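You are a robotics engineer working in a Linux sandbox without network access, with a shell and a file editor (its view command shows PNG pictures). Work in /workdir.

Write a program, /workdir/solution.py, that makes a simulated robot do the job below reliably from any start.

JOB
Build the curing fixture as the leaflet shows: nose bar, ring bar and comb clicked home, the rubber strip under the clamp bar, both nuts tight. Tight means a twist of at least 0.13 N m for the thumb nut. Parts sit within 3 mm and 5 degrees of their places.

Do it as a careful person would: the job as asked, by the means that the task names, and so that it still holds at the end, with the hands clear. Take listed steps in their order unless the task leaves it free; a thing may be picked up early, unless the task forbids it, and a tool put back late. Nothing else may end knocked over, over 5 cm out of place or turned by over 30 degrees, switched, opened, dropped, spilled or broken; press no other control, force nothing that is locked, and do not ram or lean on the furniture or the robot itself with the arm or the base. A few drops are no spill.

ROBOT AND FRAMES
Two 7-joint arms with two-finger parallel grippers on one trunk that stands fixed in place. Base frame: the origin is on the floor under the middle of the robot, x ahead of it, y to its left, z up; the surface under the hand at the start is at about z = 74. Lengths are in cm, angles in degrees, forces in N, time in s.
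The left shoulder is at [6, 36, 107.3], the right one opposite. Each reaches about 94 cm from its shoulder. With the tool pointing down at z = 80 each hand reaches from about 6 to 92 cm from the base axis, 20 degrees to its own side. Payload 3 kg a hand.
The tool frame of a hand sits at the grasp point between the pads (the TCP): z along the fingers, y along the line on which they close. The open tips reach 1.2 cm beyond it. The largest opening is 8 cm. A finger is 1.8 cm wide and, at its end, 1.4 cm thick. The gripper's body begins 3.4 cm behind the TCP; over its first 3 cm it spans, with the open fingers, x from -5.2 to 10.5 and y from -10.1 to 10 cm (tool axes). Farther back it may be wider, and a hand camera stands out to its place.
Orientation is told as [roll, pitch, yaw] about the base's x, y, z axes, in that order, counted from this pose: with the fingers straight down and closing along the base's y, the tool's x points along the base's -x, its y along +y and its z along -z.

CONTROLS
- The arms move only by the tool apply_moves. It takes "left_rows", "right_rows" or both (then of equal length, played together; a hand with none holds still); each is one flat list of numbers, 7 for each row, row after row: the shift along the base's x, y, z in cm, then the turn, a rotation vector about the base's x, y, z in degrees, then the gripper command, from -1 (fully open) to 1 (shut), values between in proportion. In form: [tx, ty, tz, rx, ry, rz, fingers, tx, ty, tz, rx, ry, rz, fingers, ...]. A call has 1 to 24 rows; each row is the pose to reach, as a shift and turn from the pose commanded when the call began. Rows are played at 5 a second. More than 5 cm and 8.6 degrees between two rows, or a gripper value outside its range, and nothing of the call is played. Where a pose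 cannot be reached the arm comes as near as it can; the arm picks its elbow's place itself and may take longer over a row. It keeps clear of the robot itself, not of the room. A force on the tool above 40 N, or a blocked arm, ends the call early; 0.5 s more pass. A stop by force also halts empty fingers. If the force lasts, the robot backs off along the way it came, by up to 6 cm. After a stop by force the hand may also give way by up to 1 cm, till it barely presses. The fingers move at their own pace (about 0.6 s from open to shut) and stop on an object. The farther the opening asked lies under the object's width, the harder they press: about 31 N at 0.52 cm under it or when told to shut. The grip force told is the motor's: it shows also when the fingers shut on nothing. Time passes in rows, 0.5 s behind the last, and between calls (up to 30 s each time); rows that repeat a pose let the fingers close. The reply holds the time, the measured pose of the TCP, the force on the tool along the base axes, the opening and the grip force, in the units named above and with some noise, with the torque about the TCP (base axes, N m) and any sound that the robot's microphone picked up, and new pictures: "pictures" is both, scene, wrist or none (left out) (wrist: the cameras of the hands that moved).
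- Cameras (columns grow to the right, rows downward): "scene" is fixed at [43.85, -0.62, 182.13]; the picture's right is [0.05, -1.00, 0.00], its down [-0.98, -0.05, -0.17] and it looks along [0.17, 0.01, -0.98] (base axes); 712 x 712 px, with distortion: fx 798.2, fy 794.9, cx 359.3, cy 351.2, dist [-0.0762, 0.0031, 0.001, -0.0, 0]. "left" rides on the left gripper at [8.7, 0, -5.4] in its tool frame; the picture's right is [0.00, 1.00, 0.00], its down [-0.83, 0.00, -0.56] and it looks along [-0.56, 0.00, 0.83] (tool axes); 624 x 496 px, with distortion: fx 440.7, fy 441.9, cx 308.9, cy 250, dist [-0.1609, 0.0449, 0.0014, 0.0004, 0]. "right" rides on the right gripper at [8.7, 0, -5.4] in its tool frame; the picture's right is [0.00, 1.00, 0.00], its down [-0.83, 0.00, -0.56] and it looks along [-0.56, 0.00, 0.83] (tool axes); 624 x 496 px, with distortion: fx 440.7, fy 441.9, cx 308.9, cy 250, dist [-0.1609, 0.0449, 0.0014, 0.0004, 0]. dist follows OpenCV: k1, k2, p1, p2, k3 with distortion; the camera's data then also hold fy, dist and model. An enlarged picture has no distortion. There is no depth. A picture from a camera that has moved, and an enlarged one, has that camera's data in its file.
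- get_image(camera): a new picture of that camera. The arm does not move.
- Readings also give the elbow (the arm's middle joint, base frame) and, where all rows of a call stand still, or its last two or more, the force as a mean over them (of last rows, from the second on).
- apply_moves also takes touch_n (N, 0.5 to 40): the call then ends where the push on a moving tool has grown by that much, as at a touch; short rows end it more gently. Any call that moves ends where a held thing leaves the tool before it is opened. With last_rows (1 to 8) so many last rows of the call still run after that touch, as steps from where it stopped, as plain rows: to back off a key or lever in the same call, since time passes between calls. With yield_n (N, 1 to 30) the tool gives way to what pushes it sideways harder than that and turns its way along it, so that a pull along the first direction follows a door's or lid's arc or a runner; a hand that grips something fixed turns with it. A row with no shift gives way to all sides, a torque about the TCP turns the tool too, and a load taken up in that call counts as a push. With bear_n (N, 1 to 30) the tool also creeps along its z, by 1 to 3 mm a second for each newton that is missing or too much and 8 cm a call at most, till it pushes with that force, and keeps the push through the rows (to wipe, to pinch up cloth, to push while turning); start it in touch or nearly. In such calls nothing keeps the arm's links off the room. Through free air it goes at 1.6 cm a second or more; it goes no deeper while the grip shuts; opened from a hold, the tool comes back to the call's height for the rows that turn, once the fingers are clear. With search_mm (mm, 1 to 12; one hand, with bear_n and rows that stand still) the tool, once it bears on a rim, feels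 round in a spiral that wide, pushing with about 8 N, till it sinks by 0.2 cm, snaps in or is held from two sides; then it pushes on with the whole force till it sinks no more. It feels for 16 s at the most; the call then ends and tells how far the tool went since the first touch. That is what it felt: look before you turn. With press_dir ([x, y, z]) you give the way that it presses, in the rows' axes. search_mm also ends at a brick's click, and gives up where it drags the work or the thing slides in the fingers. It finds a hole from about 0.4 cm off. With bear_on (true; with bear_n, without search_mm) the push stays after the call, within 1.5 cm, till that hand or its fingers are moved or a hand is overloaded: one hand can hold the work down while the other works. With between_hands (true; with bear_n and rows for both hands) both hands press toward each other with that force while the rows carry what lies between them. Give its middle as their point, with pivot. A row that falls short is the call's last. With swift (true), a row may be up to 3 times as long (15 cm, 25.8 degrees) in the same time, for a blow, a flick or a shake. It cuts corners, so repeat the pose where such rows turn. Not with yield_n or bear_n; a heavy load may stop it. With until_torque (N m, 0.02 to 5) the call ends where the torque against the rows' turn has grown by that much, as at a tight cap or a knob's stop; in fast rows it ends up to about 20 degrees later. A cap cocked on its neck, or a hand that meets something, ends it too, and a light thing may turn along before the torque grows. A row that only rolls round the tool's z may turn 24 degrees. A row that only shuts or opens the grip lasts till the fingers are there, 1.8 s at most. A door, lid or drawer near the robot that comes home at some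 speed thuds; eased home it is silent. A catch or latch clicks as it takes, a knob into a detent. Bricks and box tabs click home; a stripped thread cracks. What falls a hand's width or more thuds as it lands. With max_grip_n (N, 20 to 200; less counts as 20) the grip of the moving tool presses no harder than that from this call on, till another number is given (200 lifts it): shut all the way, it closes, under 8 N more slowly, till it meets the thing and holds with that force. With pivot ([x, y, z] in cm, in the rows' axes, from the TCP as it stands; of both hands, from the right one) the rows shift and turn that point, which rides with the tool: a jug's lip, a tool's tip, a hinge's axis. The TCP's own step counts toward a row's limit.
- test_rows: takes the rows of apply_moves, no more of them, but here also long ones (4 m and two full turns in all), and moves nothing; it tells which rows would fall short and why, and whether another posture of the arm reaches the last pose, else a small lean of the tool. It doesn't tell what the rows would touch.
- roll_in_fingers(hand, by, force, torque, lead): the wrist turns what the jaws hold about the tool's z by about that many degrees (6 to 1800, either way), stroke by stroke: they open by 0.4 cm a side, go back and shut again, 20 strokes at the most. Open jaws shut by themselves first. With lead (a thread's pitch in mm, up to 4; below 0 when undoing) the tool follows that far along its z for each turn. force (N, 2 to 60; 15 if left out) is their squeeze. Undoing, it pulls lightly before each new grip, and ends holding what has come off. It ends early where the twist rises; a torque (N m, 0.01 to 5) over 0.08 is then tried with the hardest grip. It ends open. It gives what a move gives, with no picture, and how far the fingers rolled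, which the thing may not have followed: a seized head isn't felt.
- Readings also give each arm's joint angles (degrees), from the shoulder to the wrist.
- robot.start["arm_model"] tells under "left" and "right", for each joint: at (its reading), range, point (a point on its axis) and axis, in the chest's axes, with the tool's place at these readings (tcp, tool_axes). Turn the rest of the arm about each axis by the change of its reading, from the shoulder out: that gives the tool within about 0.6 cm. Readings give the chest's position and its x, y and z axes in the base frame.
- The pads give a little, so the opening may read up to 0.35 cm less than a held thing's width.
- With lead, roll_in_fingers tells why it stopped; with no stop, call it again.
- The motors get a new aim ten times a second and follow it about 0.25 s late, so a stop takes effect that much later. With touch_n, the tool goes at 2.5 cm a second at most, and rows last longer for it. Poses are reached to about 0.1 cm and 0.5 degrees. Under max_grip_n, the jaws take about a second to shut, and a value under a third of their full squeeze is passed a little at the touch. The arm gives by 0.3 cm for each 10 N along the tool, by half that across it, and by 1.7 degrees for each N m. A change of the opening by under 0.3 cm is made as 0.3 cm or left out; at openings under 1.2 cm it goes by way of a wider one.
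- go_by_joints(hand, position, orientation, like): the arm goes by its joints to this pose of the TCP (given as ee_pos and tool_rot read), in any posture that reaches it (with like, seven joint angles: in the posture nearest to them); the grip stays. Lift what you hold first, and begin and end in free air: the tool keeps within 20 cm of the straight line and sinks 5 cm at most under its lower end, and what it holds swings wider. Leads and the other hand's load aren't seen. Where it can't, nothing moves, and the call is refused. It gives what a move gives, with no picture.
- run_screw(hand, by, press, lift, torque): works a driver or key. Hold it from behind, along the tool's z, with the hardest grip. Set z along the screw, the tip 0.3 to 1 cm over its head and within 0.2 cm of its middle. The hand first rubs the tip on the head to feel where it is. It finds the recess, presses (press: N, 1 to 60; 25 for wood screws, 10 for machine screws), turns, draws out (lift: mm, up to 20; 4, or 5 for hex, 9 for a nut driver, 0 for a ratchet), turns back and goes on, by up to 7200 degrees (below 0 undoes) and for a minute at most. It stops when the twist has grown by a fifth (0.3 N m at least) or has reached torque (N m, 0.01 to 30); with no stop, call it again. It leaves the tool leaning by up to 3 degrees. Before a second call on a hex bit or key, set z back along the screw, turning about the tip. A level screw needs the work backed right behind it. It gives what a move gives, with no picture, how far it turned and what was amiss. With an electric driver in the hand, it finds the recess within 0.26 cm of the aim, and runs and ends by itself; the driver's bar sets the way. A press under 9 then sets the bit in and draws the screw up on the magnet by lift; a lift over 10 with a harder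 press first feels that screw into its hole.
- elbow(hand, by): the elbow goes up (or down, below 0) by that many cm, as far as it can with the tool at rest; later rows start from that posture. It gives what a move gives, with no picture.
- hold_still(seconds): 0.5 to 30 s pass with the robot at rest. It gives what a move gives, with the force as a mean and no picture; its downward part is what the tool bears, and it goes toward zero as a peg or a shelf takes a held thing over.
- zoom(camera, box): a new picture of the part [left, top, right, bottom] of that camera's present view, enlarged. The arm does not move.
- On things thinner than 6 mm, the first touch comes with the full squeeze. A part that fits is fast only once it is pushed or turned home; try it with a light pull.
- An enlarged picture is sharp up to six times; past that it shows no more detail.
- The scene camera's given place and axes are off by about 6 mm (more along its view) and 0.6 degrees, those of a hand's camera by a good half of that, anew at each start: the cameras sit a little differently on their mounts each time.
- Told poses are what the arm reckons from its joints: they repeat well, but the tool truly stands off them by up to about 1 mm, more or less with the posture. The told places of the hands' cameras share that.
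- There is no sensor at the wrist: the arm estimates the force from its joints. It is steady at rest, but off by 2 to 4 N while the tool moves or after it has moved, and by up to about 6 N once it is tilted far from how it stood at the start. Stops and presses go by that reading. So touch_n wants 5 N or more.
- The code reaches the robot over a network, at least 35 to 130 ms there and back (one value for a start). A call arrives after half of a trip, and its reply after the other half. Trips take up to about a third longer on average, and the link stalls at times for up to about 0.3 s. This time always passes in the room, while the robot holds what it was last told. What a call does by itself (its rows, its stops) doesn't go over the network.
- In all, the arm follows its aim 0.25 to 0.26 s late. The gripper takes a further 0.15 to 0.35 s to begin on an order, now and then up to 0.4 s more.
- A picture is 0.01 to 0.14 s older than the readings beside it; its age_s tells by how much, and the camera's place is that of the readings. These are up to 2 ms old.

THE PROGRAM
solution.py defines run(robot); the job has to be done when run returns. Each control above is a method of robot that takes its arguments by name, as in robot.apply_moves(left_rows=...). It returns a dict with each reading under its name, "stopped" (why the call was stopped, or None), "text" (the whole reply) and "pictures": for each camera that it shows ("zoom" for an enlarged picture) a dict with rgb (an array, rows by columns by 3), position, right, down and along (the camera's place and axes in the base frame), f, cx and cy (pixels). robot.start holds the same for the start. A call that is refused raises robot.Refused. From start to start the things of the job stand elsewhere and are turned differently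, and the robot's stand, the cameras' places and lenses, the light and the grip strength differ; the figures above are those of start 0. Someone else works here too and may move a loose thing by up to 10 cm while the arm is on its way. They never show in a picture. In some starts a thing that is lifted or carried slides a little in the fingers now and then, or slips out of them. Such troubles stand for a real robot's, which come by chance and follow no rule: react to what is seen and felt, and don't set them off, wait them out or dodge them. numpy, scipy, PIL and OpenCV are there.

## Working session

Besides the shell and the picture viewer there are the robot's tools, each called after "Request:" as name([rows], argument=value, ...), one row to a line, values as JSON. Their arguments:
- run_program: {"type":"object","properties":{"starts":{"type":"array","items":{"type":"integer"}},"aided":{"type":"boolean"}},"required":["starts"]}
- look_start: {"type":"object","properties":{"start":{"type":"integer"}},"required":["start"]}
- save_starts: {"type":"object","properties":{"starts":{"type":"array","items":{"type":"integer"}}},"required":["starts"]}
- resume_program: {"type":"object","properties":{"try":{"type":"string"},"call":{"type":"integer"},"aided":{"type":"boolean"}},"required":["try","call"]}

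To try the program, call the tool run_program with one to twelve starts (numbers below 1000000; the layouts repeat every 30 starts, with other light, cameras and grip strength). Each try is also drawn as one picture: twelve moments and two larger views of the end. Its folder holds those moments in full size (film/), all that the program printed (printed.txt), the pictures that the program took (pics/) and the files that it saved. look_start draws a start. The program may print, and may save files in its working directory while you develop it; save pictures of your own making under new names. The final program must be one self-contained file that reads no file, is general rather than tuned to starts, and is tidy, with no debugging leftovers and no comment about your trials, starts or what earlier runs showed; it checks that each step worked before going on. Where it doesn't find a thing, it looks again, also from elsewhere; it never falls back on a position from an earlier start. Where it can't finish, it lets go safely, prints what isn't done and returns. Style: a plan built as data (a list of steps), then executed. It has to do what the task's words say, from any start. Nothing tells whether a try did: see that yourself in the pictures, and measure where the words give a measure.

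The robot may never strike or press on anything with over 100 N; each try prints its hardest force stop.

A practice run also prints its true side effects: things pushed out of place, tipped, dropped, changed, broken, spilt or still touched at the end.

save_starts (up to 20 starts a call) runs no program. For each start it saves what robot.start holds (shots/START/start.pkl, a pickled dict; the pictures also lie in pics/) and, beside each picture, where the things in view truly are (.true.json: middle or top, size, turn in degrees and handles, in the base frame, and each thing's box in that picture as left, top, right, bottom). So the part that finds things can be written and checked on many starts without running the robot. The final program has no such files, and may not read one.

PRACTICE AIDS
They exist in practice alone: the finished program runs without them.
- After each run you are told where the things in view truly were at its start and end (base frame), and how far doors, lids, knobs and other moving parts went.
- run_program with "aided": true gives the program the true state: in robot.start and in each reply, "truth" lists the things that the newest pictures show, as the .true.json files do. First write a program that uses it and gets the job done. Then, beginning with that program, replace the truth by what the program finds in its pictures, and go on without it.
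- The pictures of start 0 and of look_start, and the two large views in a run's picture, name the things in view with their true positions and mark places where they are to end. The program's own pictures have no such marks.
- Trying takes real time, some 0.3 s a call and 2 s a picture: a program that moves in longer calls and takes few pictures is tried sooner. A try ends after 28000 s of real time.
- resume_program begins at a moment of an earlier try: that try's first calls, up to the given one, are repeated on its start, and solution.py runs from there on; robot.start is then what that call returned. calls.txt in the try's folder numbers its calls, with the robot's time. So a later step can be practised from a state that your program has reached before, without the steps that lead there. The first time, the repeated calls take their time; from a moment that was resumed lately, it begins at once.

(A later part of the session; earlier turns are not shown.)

Request:
run_program(starts=[383,384,385,386,387,388,389,390,391,392,393,394])

```text
start 383: the program ran to its end; ended at 1031 s after 569 calls; force stops 0; side effects: none; picture: runs/071_start383/film.png
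truly, at the start (base frame, cm): fixture plate middle [47.2, -0.8, 76.6], turned -95.0 degrees; rubber strip middle [53.5, 16.2, 74.4], turned 167.0 degrees; clamp bar middle [65.6, 26.9, 74.4], turned 91.0 degrees; slotted nose bar middle [60.3, -15.5, 74.4], turned 5.0 degrees; brass ring bar middle [43.0, 13.7, 74.4], turned -56.0 degrees; cord comb middle [59.4, 6.5, 74.5], turned -39.0 degrees; thumb nut middle [67.7, -7.9, 74.7], turned 95.0 degrees; thumb nut middle [59.9, -5.0, 74.7], turned 59.0 degrees; blue connector middle [59.0, 43.0, 77.2], turned -90.0 degrees; beige connector middle [59.0, 46.2, 77.2], turned -90.0 degrees; blue connector middle [59.0, 49.4, 77.2], turned -90.0 degrees; teal connector middle [59.0, 52.6, 77.2], turned -90.0 degrees; leaflet middle [84.0, -0.9, 87.3], turned -88.0 degrees; connector rack middle [59.0, 51.0, 74.8], turned -90.0 degrees; beige connector middle [59.0, 55.8, 77.2], turned -90.0 degrees; teal connector middle [59.0, 59.0, 77.2], turned -90.0 degrees
truly, at the end (base frame, cm): fixture plate middle [45.5, -3.8, 76.6], turned 180.0 degrees; rubber strip middle [45.5, 0.9, 77.1], turned 179.0 degrees; clamp bar middle [45.5, 0.9, 77.9], turned 180.0 degrees; slotted nose bar middle [45.5, -8.6, 77.2], turned 0.0 degrees; brass ring bar middle [45.5, -5.4, 77.2], turned 180.0 degrees; cord comb middle [45.5, -2.4, 77.7], turned 0.0 degrees; thumb nut middle [49.7, 0.8, 79.0], turned -22.0 degrees; thumb nut middle [41.3, 0.9, 79.0], turned -57.0 degrees; blue connector middle [59.0, 43.0, 77.2], turned -90.0 degrees; beige connector middle [59.0, 46.2, 77.2], turned -90.0 degrees; blue connector middle [59.0, 49.4, 77.2], turned -90.0 degrees; connector rack middle [59.0, 51.0, 74.8], turned -90.0 degrees
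find the plate and the parts
stand the plate where both hands reach it
check the left camera against the plate
check the right camera against the plate
lay the nose bar on its pins
click the nose bar home
lay the ring bar on its pins
click the ring bar home
stand the comb in its pocket
click the comb home
lay the rubber strip over the studs
lay the clamp bar on the strip
set the first nut on its stud
  the thumb nut slipped out of the right hand
run the first nut down
set the second nut on its stud
run the second nut down
tighten the first nut
tighten the second nut
try the first nut again
make sure that all catches still hold
take the hands clear
The fixture is built.

start 384: the program ran to its end; ended at 1109 s after 602 calls; force stops 0; side effects: none; picture: runs/071_start384/film.png
truly, at the start (base frame, cm): fixture plate middle [45.7, 0.0, 76.6], turned 47.0 degrees; rubber strip middle [68.3, 0.7, 74.4], turned 87.0 degrees; clamp bar middle [70.0, 30.6, 74.4], turned 39.0 degrees; slotted nose bar middle [54.3, -12.8, 74.4], turned -154.0 degrees; brass ring bar middle [54.4, 16.5, 74.4], turned 16.0 degrees; cord comb middle [59.4, -19.9, 74.5], turned -162.0 degrees; thumb nut middle [56.8, 0.9, 74.7], turned 96.0 degrees; thumb nut middle [42.5, -12.9, 74.7], turned -116.0 degrees; blue connector middle [59.0, 43.0, 77.2], turned -90.0 degrees; beige connector middle [59.0, 46.2, 77.2], turned -90.0 degrees; blue connector middle [59.0, 49.4, 77.2], turned -90.0 degrees; teal connector middle [59.0, 52.6, 77.2], turned -90.0 degrees; connector rack middle [59.0, 51.0, 74.8], turned -90.0 degrees; beige connector middle [59.0, 55.8, 77.2], turned -90.0 degrees; teal connector middle [59.0, 59.0, 77.2], turned -90.0 degrees; leaflet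 middle [86.0, 1.4, 87.3], turned -89.0 degrees
truly, at the end (base frame, cm): fixture plate middle [46.0, 1.4, 76.6], turned -10.0 degrees; rubber strip middle [45.2, -3.3, 77.1], turned 170.0 degrees; clamp bar middle [45.2, -3.2, 77.9], turned -11.0 degrees; slotted nose bar middle [46.9, 6.2, 77.2], turned -10.0 degrees; brass ring bar middle [46.3, 3.0, 77.2], turned -10.0 degrees; cord comb middle [45.8, 0.1, 77.7], turned 170.0 degrees; thumb nut middle [49.3, -3.9, 79.0], turned -67.0 degrees; thumb nut middle [41.0, -2.4, 79.0], turned 77.0 degrees; blue connector middle [59.0, 49.4, 77.2], turned -90.0 degrees; teal connector middle [59.0, 52.6, 77.2], turned -90.0 degrees; connector rack middle [59.0, 51.0, 74.8], turned -90.0 degrees; beige connector middle [59.0, 55.8, 77.2], turned -90.0 degrees
find the plate and the parts
stand the plate where both hands reach it
check the left camera against the plate
check the right camera against the plate
lay the nose bar on its pins
click the nose bar home
lay the ring bar on its pins
click the ring bar home
stand the comb in its pocket
click the comb home
lay the rubber strip over the studs
lay the clamp bar on the strip
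  the left hand shut to 0.0 cm on a part of 1.6 cm
set the first nut on its stud
run the first nut down
set the second nut on its stud
run the second nut down
tighten the first nut
tighten the second nut
try the first nut again
make sure that all catches still hold
take the hands clear
The fixture is built.

start 385: the program ran to its end; ended at 1061 s after 581 calls; force stops 0; side effects: none; picture: runs/071_start385/film.png
truly, at the start (base frame, cm): fixture plate middle [49.7, -16.7, 76.6], turned -14.0 degrees; rubber strip middle [66.2, -10.6, 74.4], turned 179.0 degrees; clamp bar middle [56.6, -3.3, 74.4], turned -168.0 degrees; slotted nose bar middle [64.0, -30.6, 74.4], turned 54.0 degrees; brass ring bar middle [66.0, 7.2, 74.4], turned 70.0 degrees; cord comb middle [53.4, 8.3, 74.5], turned -144.0 degrees; thumb nut middle [48.4, -36.0, 74.7], turned 177.0 degrees; thumb nut middle [59.2, -15.4, 74.7], turned -147.0 degrees; blue connector middle [59.0, 33.0, 77.2], turned -90.0 degrees; beige connector middle [59.0, 36.2, 77.2], turned -90.0 degrees; blue connector middle [59.0, 39.4, 77.2], turned -90.0 degrees; connector rack middle [59.0, 41.0, 74.8], turned -90.0 degrees; leaflet middle [85.0, -13.3, 87.3], turned -96.0 degrees; holder knob middle [68.5, 45.0, 75.4], turned -90.0 degrees
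truly, at the end (base frame, cm): fixture plate middle [46.0, -9.0, 76.6], turned -10.0 degrees; rubber strip middle [45.2, -13.6, 77.1], turned 170.0 degrees; clamp bar middle [45.2, -13.6, 77.9], turned 170.0 degrees; slotted nose bar middle [46.8, -4.3, 77.2], turned -10.0 degrees; brass ring bar middle [46.3, -7.4, 77.2], turned -10.0 degrees; cord comb middle [45.8, -10.4, 77.7], turned 170.0 degrees; thumb nut middle [49.3, -14.4, 79.0], turned 20.0 degrees; thumb nut middle [41.1, -12.9, 79.0], turned -148.0 degrees; beige connector middle [59.0, 36.2, 77.2], turned -90.0 degrees; blue connector middle [59.0, 39.4, 77.2], turned -90.0 degrees; blue connector middle [59.0, 33.0, 77.2], turned -90.0 degrees; connector rack middle [59.0, 41.0, 74.8], turned -90.0 degrees; leaflet middle [85.0, -13.3, 87.3], turned -96.0 degrees
find the plate and the parts
stand the plate where both hands reach it
check the left camera against the plate
check the right camera against the plate
lay the nose bar on its pins
click the nose bar home
lay the ring bar on its pins
click the ring bar home
stand the comb in its pocket
click the comb home
lay the rubber strip over the studs
lay the clamp bar on the strip
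set the first nut on its stud
run the first nut down
set the second nut on its stud
run the second nut down
tighten the first nut
tighten the second nut
try the first nut again
make sure that all catches still hold
take the hands clear
The fixture is built.

start 386: the program ran to its end; ended at 1056 s after 577 calls; force stops 0; side effects: none; picture: runs/071_start386/film.png
truly, at the start (base frame, cm): fixture plate middle [67.5, 1.0, 76.6], turned -90.0 degrees; rubber strip middle [72.6, 25.0, 74.4], turned 64.0 degrees; clamp bar middle [80.6, 25.4, 74.4], turned 119.0 degrees; slotted nose bar middle [46.3, -0.2, 74.4], turned 119.0 degrees; brass ring bar middle [79.2, 8.1, 74.4], turned -63.0 degrees; cord comb middle [65.8, -18.0, 74.5], turned 52.0 degrees; thumb nut middle [65.8, 14.4, 74.7], turned 172.0 degrees; thumb nut middle [66.4, -10.9, 74.7], turned -119.0 degrees; blue connector middle [69.0, 43.0, 77.2], turned -90.0 degrees; beige connector middle [69.0, 46.2, 77.2], turned -90.0 degrees; blue connector middle [69.0, 49.4, 77.2], turned -90.0 degrees; leaflet middle [95.0, -5.3, 87.3], turned -87.0 degrees; teal connector middle [69.0, 52.6, 77.2], turned -90.0 degrees; connector rack middle [69.0, 51.0, 74.8], turned -90.0 degrees; beige connector middle [69.0, 55.8, 77.2], turned -90.0 degrees; teal connector middle [69.0, 59.0, 77.2], turned -90.0 degrees
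truly, at the end (base frame, cm): fixture plate middle [54.9, 1.4, 76.6], turned -13.0 degrees; rubber strip middle [54.0, -3.1, 77.1], turned 168.0 degrees; clamp bar middle [53.9, -3.1, 77.9], turned 168.0 degrees; slotted nose bar middle [56.0, 6.1, 77.2], turned -12.0 degrees; brass ring bar middle [55.3, 3.0, 77.2], turned -13.0 degrees; cord comb middle [54.6, 0.1, 77.7], turned -12.0 degrees; thumb nut middle [49.8, -2.2, 79.0], turned -22.0 degrees; thumb nut middle [58.0, -4.1, 79.0], turned -32.0 degrees
find the plate and the parts
stand the plate where both hands reach it
  the left hand shut to 0.0 cm on a part of 2.0 cm
check the left camera against the plate
check the right camera against the plate
lay the nose bar on its pins
click the nose bar home
lay the ring bar on its pins
click the ring bar home
stand the comb in its pocket
click the comb home
lay the rubber strip over the studs
lay the clamp bar on the strip
set the first nut on its stud
run the first nut down
set the second nut on its stud
run the second nut down
tighten the first nut
tighten the second nut
try the first nut again
make sure that all catches still hold
take the hands clear
The fixture is built.

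start 387: the program ran to its end; ended at 1068 s after 603 calls; force stops 0; side effects: none; picture: runs/071_start387/film.png
truly, at the start (base frame, cm): fixture plate middle [61.7, -3.3, 76.6], turned 38.0 degrees; rubber strip middle [38.9, 0.4, 74.4], turned -27.0 degrees; clamp bar middle [67.7, 9.5, 74.4], turned -8.0 degrees; slotted nose bar middle [42.9, 9.6, 74.4], turned -19.0 degrees; brass ring bar middle [43.2, -8.6, 74.4], turned 22.0 degrees; cord comb middle [50.1, -3.3, 74.5], turned -92.0 degrees; thumb nut middle [67.6, -20.9, 74.7], turned 93.0 degrees; thumb nut middle [50.1, -26.5, 74.7], turned -116.0 degrees; blue connector middle [59.0, 38.0, 77.2], turned -90.0 degrees; beige connector middle [59.0, 41.2, 77.2], turned -90.0 degrees; leaflet middle [86.9, -8.7, 87.3], turned -91.0 degrees; connector rack middle [59.0, 46.0, 74.8], turned -90.0 degrees
truly, at the end (base frame, cm): fixture plate middle [55.9, -0.7, 76.6], turned -9.0 degrees; rubber strip middle [55.1, -5.4, 77.1], turned 170.0 degrees; clamp bar middle [55.1, -5.4, 77.9], turned -9.0 degrees; slotted nose bar middle [56.6, 4.0, 77.2], turned 171.0 degrees; brass ring bar middle [56.1, 0.8, 77.2], turned 171.0 degrees; cord comb middle [55.6, -2.1, 77.7], turned 171.0 degrees; thumb nut middle [59.2, -6.1, 79.0], turned -78.0 degrees; thumb nut middle [50.9, -4.7, 79.0], turned -113.0 degrees
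find the plate and the parts
stand the plate where both hands reach it
check the left camera against the plate
check the right camera against the plate
lay the nose bar on its pins
click the nose bar home
lay the ring bar on its pins
click the ring bar home
stand the comb in its pocket
click the comb home
lay the rubber strip over the studs
lay the clamp bar on the strip
set the first nut on its stud
run the first nut down
set the second nut on its stud
run the second nut down
tighten the first nut
tighten the second nut
try the first nut again
make sure that all catches still hold
take the hands clear
The fixture is built.

start 388: the program ran to its end; ended at 1177 s after 685 calls; force stops 0; side effects: none; picture: runs/071_start388/film.png
truly, at the start (base frame, cm): fixture plate middle [56.9, -0.4, 76.6], turned 105.0 degrees; rubber strip middle [44.9, 17.7, 74.4], turned -94.0 degrees; clamp bar middle [71.6, 12.8, 74.4], turned 57.0 degrees; slotted nose bar middle [45.1, -11.9, 74.4], turned 158.0 degrees; brass ring bar middle [72.4, 4.6, 74.4], turned 179.0 degrees; cord comb middle [48.3, -22.8, 74.5], turned 85.0 degrees; thumb nut middle [72.5, -10.3, 74.7], turned 157.0 degrees; thumb nut middle [60.7, -15.3, 74.7], turned -11.0 degrees; blue connector middle [64.0, 38.0, 77.2], turned -90.0 degrees; beige connector middle [64.0, 41.2, 77.2], turned -90.0 degrees; blue connector middle [64.0, 44.4, 77.2], turned -90.0 degrees; teal connector middle [64.0, 47.6, 77.2], turned -90.0 degrees; connector rack middle [64.0, 46.0, 74.8], turned -90.0 degrees; leaflet middle [89.4, -13.3, 87.3], turned -90.0 degrees; beige connector middle [64.0, 50.8, 77.2], turned -90.0 degrees; teal connector middle [64.0, 54.0, 77.2], turned -90.0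 degrees
truly, at the end (base frame, cm): fixture plate middle [48.6, -1.3, 76.6], turned 178.0 degrees; rubber strip middle [48.7, 3.4, 77.1], turned 178.0 degrees; clamp bar middle [48.7, 3.4, 77.9], turned 178.0 degrees; slotted nose bar middle [48.5, -6.1, 77.2], turned 178.0 degrees; brass ring bar middle [48.6, -2.9, 77.2], turned 178.0 degrees; cord comb middle [48.7, 0.1, 77.7], turned -2.0 degrees; thumb nut middle [44.6, 3.5, 79.0], turned 119.0 degrees; thumb nut middle [53.0, 3.3, 79.0], turned -158.0 degrees; leaflet middle [89.4, -13.3, 87.3], turned -90.0 degrees
find the plate and the parts
stand the plate where both hands reach it
  the plate slipped out of the left hand
  the left arm was stopped: stopped in row 1 (left hand): the held thing left the tool; the commanded pose is now the measured one
check the left camera against the plate
check the right camera against the plate
lay the nose bar on its pins
  the nose bar slipped out of the left hand
click the nose bar home
lay the ring bar on its pins
click the ring bar home
stand the comb in its pocket
click the comb home
lay the rubber strip over the studs
lay the clamp bar on the strip
set the first nut on its stud
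run the first nut down
set the second nut on its stud
  the right hand shut to 0.0 cm on a part of 1.9 cm
  the thumb nut slipped out of the right hand
run the second nut down
tighten the first nut
tighten the second nut
try the first nut again
make sure that all catches still hold
take the hands clear
The fixture is built.

start 389: the program ran to its end; ended at 1045 s after 558 calls; force stops 0; side effects: none; picture: runs/071_start389/film.png
truly, at the start (base frame, cm): fixture plate middle [61.4, -8.1, 76.6], turned -164.0 degrees; rubber strip middle [52.5, 8.3, 74.4], turned -94.0 degrees; clamp bar middle [41.2, 5.9, 74.4], turned 24.0 degrees; slotted nose bar middle [38.2, -25.3, 74.4], turned 1.0 degrees; brass ring bar middle [42.8, -13.2, 74.4], turned -64.0 degrees; cord comb middle [47.5, -29.6, 74.5], turned 101.0 degrees; thumb nut middle [64.5, -27.8, 74.7], turned -145.0 degrees; thumb nut middle [54.8, -22.3, 74.7], turned -100.0 degrees; blue connector middle [59.0, 33.0, 77.2], turned -90.0 degrees; beige connector middle [59.0, 36.2, 77.2], turned -90.0 degrees; blue connector middle [59.0, 39.4, 77.2], turned -90.0 degrees; teal connector middle [59.0, 42.6, 77.2], turned -90.0 degrees; connector rack middle [59.0, 41.0, 74.8], turned -90.0 degrees; holder knob middle [68.5, 45.0, 75.4], turned -90.0 degrees; beige connector middle [59.0, 45.8, 77.2], turned -90.0 degrees; leaflet middle [85.0, -16.0, 87.3], turned -92.0 degrees
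truly, at the end (base frame, cm): fixture plate middle [52.6, -7.0, 76.6], turned -180.0 degrees; rubber strip middle [52.5, -2.3, 77.1], turned 0.0 degrees; clamp bar middle [52.5, -2.4, 77.9], turned 0.0 degrees; slotted nose bar middle [52.6, -11.8, 77.2], turned 180.0 degrees; brass ring bar middle [52.6, -8.6, 77.2], turned 0.0 degrees; cord comb middle [52.6, -5.6, 77.7], turned 0.0 degrees; thumb nut middle [48.4, -2.3, 79.0], turned 145.0 degrees; thumb nut middle [56.8, -2.3, 79.0], turned 121.0 degrees; beige connector middle [59.0, 36.2, 77.2], turned -90.0 degrees; blue connector middle [59.0, 39.4, 77.2], turned -90.0 degrees; blue connector middle [59.0, 33.0, 77.2], turned -90.0 degrees; teal connector middle [59.0, 42.6, 77.2], turned -90.0 degrees; beige connector middle [59.0, 45.8, 77.2], turned -90.0 degrees; connector rack middle [59.0, 41.0, 74.8], turned -90.0 degrees; teal connector middle [59.0, 49.0, 77.2], turned -90.0 degrees; holder knob middle [68.5, 45.0, 75.4], turned -90.0 degrees
find the plate and the parts
stand the plate where both hands reach it
check the left camera against the plate
check the right camera against the plate
lay the nose bar on its pins
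click the nose bar home
lay the ring bar on its pins
  the left hand shut to 0.0 cm on a part of 1.2 cm
click the ring bar home
stand the comb in its pocket
click the comb home
lay the rubber strip over the studs
lay the clamp bar on the strip
set the first nut on its stud
run the first nut down
set the second nut on its stud
run the second nut down
tighten the first nut
tighten the second nut
try the first nut again
make sure that all catches still hold
take the hands clear
The fixture is built.

start 390: the program ran to its end; ended at 1140 s after 652 calls; force stops 0; side effects: none; picture: runs/071_start390/film.png
truly, at the start (base frame, cm): fixture plate middle [59.3, -13.7, 76.6], turned 55.0 degrees; rubber strip middle [64.2, 25.1, 74.4], turned 156.0 degrees; clamp bar middle [79.9, 23.3, 74.4], turned 138.0 degrees; slotted nose bar middle [86.0, -29.1, 74.4], turned 24.0 degrees; brass ring bar middle [57.2, 10.6, 74.4], turned 30.0 degrees; cord comb middle [68.6, 7.0, 74.5], turned -160.0 degrees; thumb nut middle [77.1, -1.9, 74.7], turned 120.0 degrees; thumb nut middle [68.2, -0.2, 74.7], turned 86.0 degrees; blue connector middle [74.0, 43.0, 77.2], turned -90.0 degrees; beige connector middle [74.0, 46.2, 77.2], turned -90.0 degrees; blue connector middle [74.0, 49.4, 77.2], turned -90.0 degrees; teal connector middle [74.0, 52.6, 77.2], turned -90.0 degrees; connector rack middle [74.0, 51.0, 74.8], turned -90.0 degrees
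truly, at the end (base frame, cm): fixture plate middle [49.0, -4.4, 76.6], turned -9.0 degrees; rubber strip middle [48.3, -9.1, 77.1], turned -9.0 degrees; clamp bar middle [48.3, -9.0, 77.9], turned -9.0 degrees; slotted nose bar middle [49.8, 0.3, 77.2], turned -9.0 degrees; brass ring bar middle [49.3, -2.8, 77.2], turned 171.0 degrees; cord comb middle [48.8, -5.8, 77.7], turned 171.0 degrees; thumb nut middle [52.4, -9.7, 79.0], turned -146.0 degrees; thumb nut middle [44.1, -8.4, 79.0], turned 27.0 degrees; blue connector middle [74.0, 43.0, 77.2], turned -90.0 degrees; beige connector middle [74.0, 46.2, 77.2], turned -90.0 degrees; connector rack middle [74.0, 51.0, 74.8], turned -90.0 degrees
find the plate and the parts
stand the plate where both hands reach it
check the left camera against the plate
check the right camera against the plate
lay the nose bar on its pins
  the nose bar slipped out of the right hand
click the nose bar home
lay the ring bar on its pins
click the ring bar home
stand the comb in its pocket
click the comb home
lay the rubber strip over the studs
lay the clamp bar on the strip
set the first nut on its stud
  the thumb nut slipped out of the right hand
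run the first nut down
set the second nut on its stud
run the second nut down
tighten the first nut
tighten the second nut
try the first nut again
make sure that all catches still hold
take the hands clear
The fixture is built.

start 391: the program ran to its end; ended at 1022 s after 575 calls; force stops 0; side effects: none; picture: runs/071_start391/film.png
truly, at the start (base frame, cm): fixture plate middle [50.5, -3.4, 76.6], turned -170.0 degrees; rubber strip middle [55.1, 11.7, 74.4], turned -110.0 degrees; clamp bar middle [62.2, 30.2, 74.4], turned -60.0 degrees; slotted nose bar middle [40.4, -17.4, 74.4], turned 145.0 degrees; brass ring bar middle [66.8, 21.8, 74.4], turned -177.0 degrees; cord comb middle [57.5, -23.4, 74.5], turned -135.0 degrees; thumb nut middle [64.2, 4.0, 74.7], turned -137.0 degrees; thumb nut middle [62.4, -0.4, 74.7], turned 53.0 degrees; blue connector middle [59.0, 43.0, 77.2], turned -90.0 degrees; beige connector middle [59.0, 46.2, 77.2], turned -90.0 degrees; blue connector middle [59.0, 49.4, 77.2], turned -90.0 degrees; teal connector middle [59.0, 52.6, 77.2], turned -90.0 degrees; connector rack middle [59.0, 51.0, 74.8], turned -90.0 degrees; beige connector middle [59.0, 55.8, 77.2], turned -90.0 degrees; teal connector middle [59.0, 59.0, 77.2], turned -90.0 degrees; holder knob middle [68.5, 55.0, 75.4], turned -90.0 degrees
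truly, at the end (base frame, cm): fixture plate middle [50.6, -3.5, 76.6], turned -172.0 degrees; rubber strip middle [49.9, 1.1, 77.1], turned -171.0 degrees; clamp bar middle [50.0, 1.1, 77.9], turned -172.0 degrees; slotted nose bar middle [51.3, -8.3, 77.2], turned 8.0 degrees; brass ring bar middle [50.9, -5.1, 77.2], turned 8.0 degrees; cord comb middle [50.4, -2.1, 77.7], turned -172.0 degrees; thumb nut middle [45.8, 0.5, 79.0], turned -15.0 degrees; thumb nut middle [54.1, 1.7, 79.0], turned 14.0 degrees; blue connector middle [59.0, 43.0, 77.2], turned -90.0 degrees; connector rack middle [59.0, 51.0, 74.8], turned -90.0 degrees
find the plate and the parts
stand the plate where both hands reach it
check the left camera against the plate
check the right camera against the plate
lay the nose bar on its pins
click the nose bar home
lay the ring bar on its pins
click the ring bar home
stand the comb in its pocket
click the comb home
lay the rubber strip over the studs
lay the clamp bar on the strip
set the first nut on its stud
run the first nut down
set the second nut on its stud
run the second nut down
tighten the first nut
tighten the second nut
try the first nut again
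make sure that all catches still hold
take the hands clear
The fixture is built.

start 392: the program ran to its end; ended at 1055 s after 578 calls; force stops 0; side effects: none; picture: runs/071_start392/film.png
truly, at the start (base frame, cm): fixture plate middle [51.1, 32.0, 76.6], turned 67.0 degrees; rubber strip middle [62.7, 19.1, 74.4], turned 14.0 degrees; clamp bar middle [50.9, 3.7, 74.4], turned 57.0 degrees; slotted nose bar middle [71.4, -21.4, 74.4], turned -165.0 degrees; brass ring bar middle [49.8, 13.9, 74.4], turned -157.0 degrees; cord comb middle [60.0, -6.9, 74.5], turned -55.0 degrees; thumb nut middle [61.8, 29.9, 74.7], turned 119.0 degrees; thumb nut middle [67.7, 7.6, 74.7], turned -28.0 degrees; blue connector middle [59.0, 48.0, 77.2], turned -90.0 degrees; beige connector middle [59.0, 51.2, 77.2], turned -90.0 degrees; blue connector middle [59.0, 54.4, 77.2], turned -90.0 degrees; teal connector middle [59.0, 57.6, 77.2], turned -90.0 degrees; leaflet middle [82.9, 10.8, 87.3], turned -89.0 degrees; connector rack middle [59.0, 56.0, 74.8], turned -90.0 degrees; beige connector middle [59.0, 60.8, 77.2], turned -90.0 degrees; teal connector middle [59.0, 64.0, 77.2], turned -90.0 degrees
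truly, at the end (base frame, cm): fixture plate middle [46.6, -3.7, 76.6], turned 178.0 degrees; rubber strip middle [46.7, 1.0, 77.1], turned -1.0 degrees; clamp bar middle [46.7, 1.0, 77.9], turned -2.0 degrees; slotted nose bar middle [46.4, -8.5, 77.2], turned 178.0 degrees; brass ring bar middle [46.5, -5.3, 77.2], turned 178.0 degrees; cord comb middle [46.6, -2.3, 77.7], turned 178.0 degrees; thumb nut middle [42.5, 1.1, 79.0], turned -179.0 degrees; thumb nut middle [50.9, 0.9, 79.0], turned 155.0 degrees; blue connector middle [59.0, 48.0, 77.2], turned -90.0 degrees; beige connector middle [59.0, 51.2, 77.2], turned -90.0 degrees; blue connector middle [59.0, 54.4, 77.2], turned -90.0 degrees; teal connector middle [59.0, 57.6, 77.2], turned -90.0 degrees; connector rack middle [59.0, 56.0, 74.8], turned -90.0 degrees; beige connector middle [59.0, 60.8, 77.2], turned -90.0 degrees; holder knob middle [68.5, 60.0, 75.4], turned -90.0 degrees; teal connector middle [59.0, 64.0, 77.2], turned -90.0 degrees
find the plate and the parts
stand the plate where both hands reach it
check the left camera against the plate
check the right camera against the plate
lay the nose bar on its pins
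click the nose bar home
lay the ring bar on its pins
click the ring bar home
stand the comb in its pocket
click the comb home
lay the rubber strip over the studs
lay the clamp bar on the strip
set the first nut on its stud
  the left hand shut to 0.0 cm on a part of 1.9 cm
run the first nut down
set the second nut on its stud
run the second nut down
tighten the first nut
tighten the second nut
try the first nut again
make sure that all catches still hold
take the hands clear
The fixture is built.

start 393: the program ran to its end; ended at 1041 s after 583 calls; force stops 0; side effects: none; picture: runs/071_start393/film.png
truly, at the start (base frame, cm): fixture plate middle [65.6, -0.8, 76.6], turned 103.0 degrees; rubber strip middle [43.9, 7.8, 74.4], turned 62.0 degrees; clamp bar middle [63.3, 16.4, 74.4], turned 81.0 degrees; slotted nose bar middle [55.1, -29.3, 74.4], turned -75.0 degrees; brass ring bar middle [50.6, -2.3, 74.4], turned 13.0 degrees; cord comb middle [41.9, -10.0, 74.5], turned 134.0 degrees; thumb nut middle [56.0, -15.6, 74.7], turned 85.0 degrees; thumb nut middle [59.5, -10.4, 74.7], turned 15.0 degrees; leaflet middle [89.1, -9.5, 87.3], turned -101.0 degrees; blue connector middle [64.0, 38.0, 77.2], turned -90.0 degrees; beige connector middle [64.0, 41.2, 77.2], turned -90.0 degrees; blue connector middle [64.0, 44.4, 77.2], turned -90.0 degrees
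truly, at the end (base frame, cm): fixture plate middle [46.7, 9.5, 76.6], turned 175.0 degrees; rubber strip middle [47.1, 14.2, 77.1], turned 175.0 degrees; clamp bar middle [47.0, 14.2, 77.9], turned 175.0 degrees; slotted nose bar middle [46.3, 4.8, 77.2], turned 175.0 degrees; brass ring bar middle [46.6, 7.9, 77.2], turned 175.0 degrees; cord comb middle [46.8, 10.9, 77.7], turned 175.0 degrees; thumb nut middle [42.9, 14.6, 79.0], turned -16.0 degrees; thumb nut middle [51.3, 13.9, 79.0], turned -173.0 degrees; blue connector middle [64.0, 38.0, 77.2], turned -90.0 degrees; beige connector middle [64.0, 41.2, 77.2], turned -90.0 degrees; blue connector middle [64.0, 44.4, 77.2], turned -90.0 degrees; teal connector middle [64.0, 47.6, 77.2], turned -90.0 degrees; connector rack middle [64.0, 46.0, 74.8], turned -90.0 degrees; holder knob middle [73.5, 50.0, 75.4], turned -90.0 degrees
find the plate and the parts
stand the plate where both hands reach it
check the left camera against the plate
check the right camera against the plate
lay the nose bar on its pins
click the nose bar home
lay the ring bar on its pins
click the ring bar home
stand the comb in its pocket
click the comb home
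lay the rubber strip over the studs
lay the clamp bar on the strip
set the first nut on its stud
run the first nut down
set the second nut on its stud
run the second nut down
tighten the first nut
tighten the second nut
try the first nut again
make sure that all catches still hold
take the hands clear
The fixture is built.

start 394: the program ran to its end; ended at 1322 s after 740 calls; force stops 0; side effects: none; picture: runs/071_start394/film.png
truly, at the start (base frame, cm): fixture plate middle [56.5, 3.5, 76.6], turned -145.0 degrees; rubber strip middle [74.8, 0.3, 74.4], turned -13.0 degrees; clamp bar middle [65.0, -9.4, 74.4], turned -19.0 degrees; slotted nose bar middle [55.3, -17.3, 74.4], turned -106.0 degrees; brass ring bar middle [77.6, -19.7, 74.4], turned -42.0 degrees; cord comb middle [61.6, -32.6, 74.5], turned 13.0 degrees; thumb nut middle [62.8, -17.3, 74.7], turned -87.0 degrees; thumb nut middle [66.9, -21.3, 74.7], turned 100.0 degrees; blue connector middle [69.0, 33.0, 77.2], turned -90.0 degrees; beige connector middle [69.0, 36.2, 77.2], turned -90.0 degrees; blue connector middle [69.0, 39.4, 77.2], turned -90.0 degrees; teal connector middle [69.0, 42.6, 77.2], turned -90.0 degrees; connector rack middle [69.0, 41.0, 74.8], turned -90.0 degrees; beige connector middle [69.0, 45.8, 77.2], turned -90.0 degrees; leaflet middle [93.3, -13.1, 87.3], turned -92.0 degrees; holder knob middle [78.5, 45.0, 75.4], turned -90.0 degrees
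truly, at the end (base frame, cm): fixture plate middle [47.9, 0.3, 76.6], turned 178.0 degrees; rubber strip middle [48.1, 5.0, 77.1], turned -2.0 degrees; clamp bar middle [48.1, 5.0, 77.9], turned -2.0 degrees; slotted nose bar middle [47.7, -4.5, 77.2], turned 178.0 degrees; brass ring bar middle [47.9, -1.3, 77.2], turned 178.0 degrees; cord comb middle [48.0, 1.7, 77.7], turned -2.0 degrees; thumb nut middle [52.3, 4.8, 79.0], turned 164.0 degrees; thumb nut middle [43.9, 5.2, 79.0], turned -8.0 degrees; beige connector middle [69.0, 36.2, 77.2], turned -90.0 degrees; blue connector middle [69.0, 33.0, 77.2], turned -90.0 degrees; connector rack middle [69.0, 41.0, 74.8], turned -90.0 degrees
find the plate and the parts
stand the plate where both hands reach it
check the left camera against the plate
check the right camera against the plate
lay the nose bar on its pins
  the left hand shut to 0.0 cm on a part of 0.9 cm
  the left hand shut to 0.0 cm on a part of 0.9 cm
  the left hand shut to 0.0 cm on a part of 0.9 cm
  the left hand shut to 0.0 cm on a part of 0.9 cm
  the left hand shut to 0.0 cm on a part of 0.9 cm
  the left hand shut to 0.0 cm on a part of 0.9 cm
  the left hand shut to 0.0 cm on a part of 0.9 cm
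  the nose bar slipped out of the right hand
  the nose bar slipped out of the right hand
click the nose bar home
lay the ring bar on its pins
click the ring bar home
stand the comb in its pocket
click the comb home
lay the rubber strip over the studs
lay the clamp bar on the strip
set the first nut on its stud
run the first nut down
set the second nut on its stud
run the second nut down
tighten the first nut
tighten the second nut
try the first nut again
make sure that all catches still hold
take the hands clear
The fixture is built.
```

```bash
cd /workdir; cmp solution.py w/solution_v9.py && echo same; ls runs/071_start394; cat runs/071_start394/printed.txt; wc -l runs/071_start394/calls.txt; ls runs/071_start394/pics | wc -l
```

```text
same
calls.txt
film
film.png
pics
printed.txt
solution.py
find the plate and the parts
stand the plate where both hands reach it
check the left camera against the plate
check the right camera against the plate
lay the nose bar on its pins
  the left hand shut to 0.0 cm on a part of 0.9 cm
  the left hand shut to 0.0 cm on a part of 0.9 cm
  the left hand shut to 0.0 cm on a part of 0.9 cm
  the left hand shut to 0.0 cm on a part of 0.9 cm
  the left hand shut to 0.0 cm on a part of 0.9 cm
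  the left hand shut to 0.0 cm on a part of 0.9 cm
  the left hand shut to 0.0 cm on a part of 0.9 cm
  the nose bar slipped out of the right hand
  the nose bar slipped out of the right hand
click the nose bar home
lay the ring bar on its pins
click the ring bar home
stand the comb in its pocket
click the comb home
lay the rubber strip over the studs
lay the clamp bar on the strip
set the first nut on its stud
run the first nut down
set the second nut on its stud
run the second nut down
tighten the first nut
tighten the second nut
try the first nut again
make sure that all catches still hold
take the hands clear
The fixture is built.
740 runs/071_start394/calls.txt
228
```

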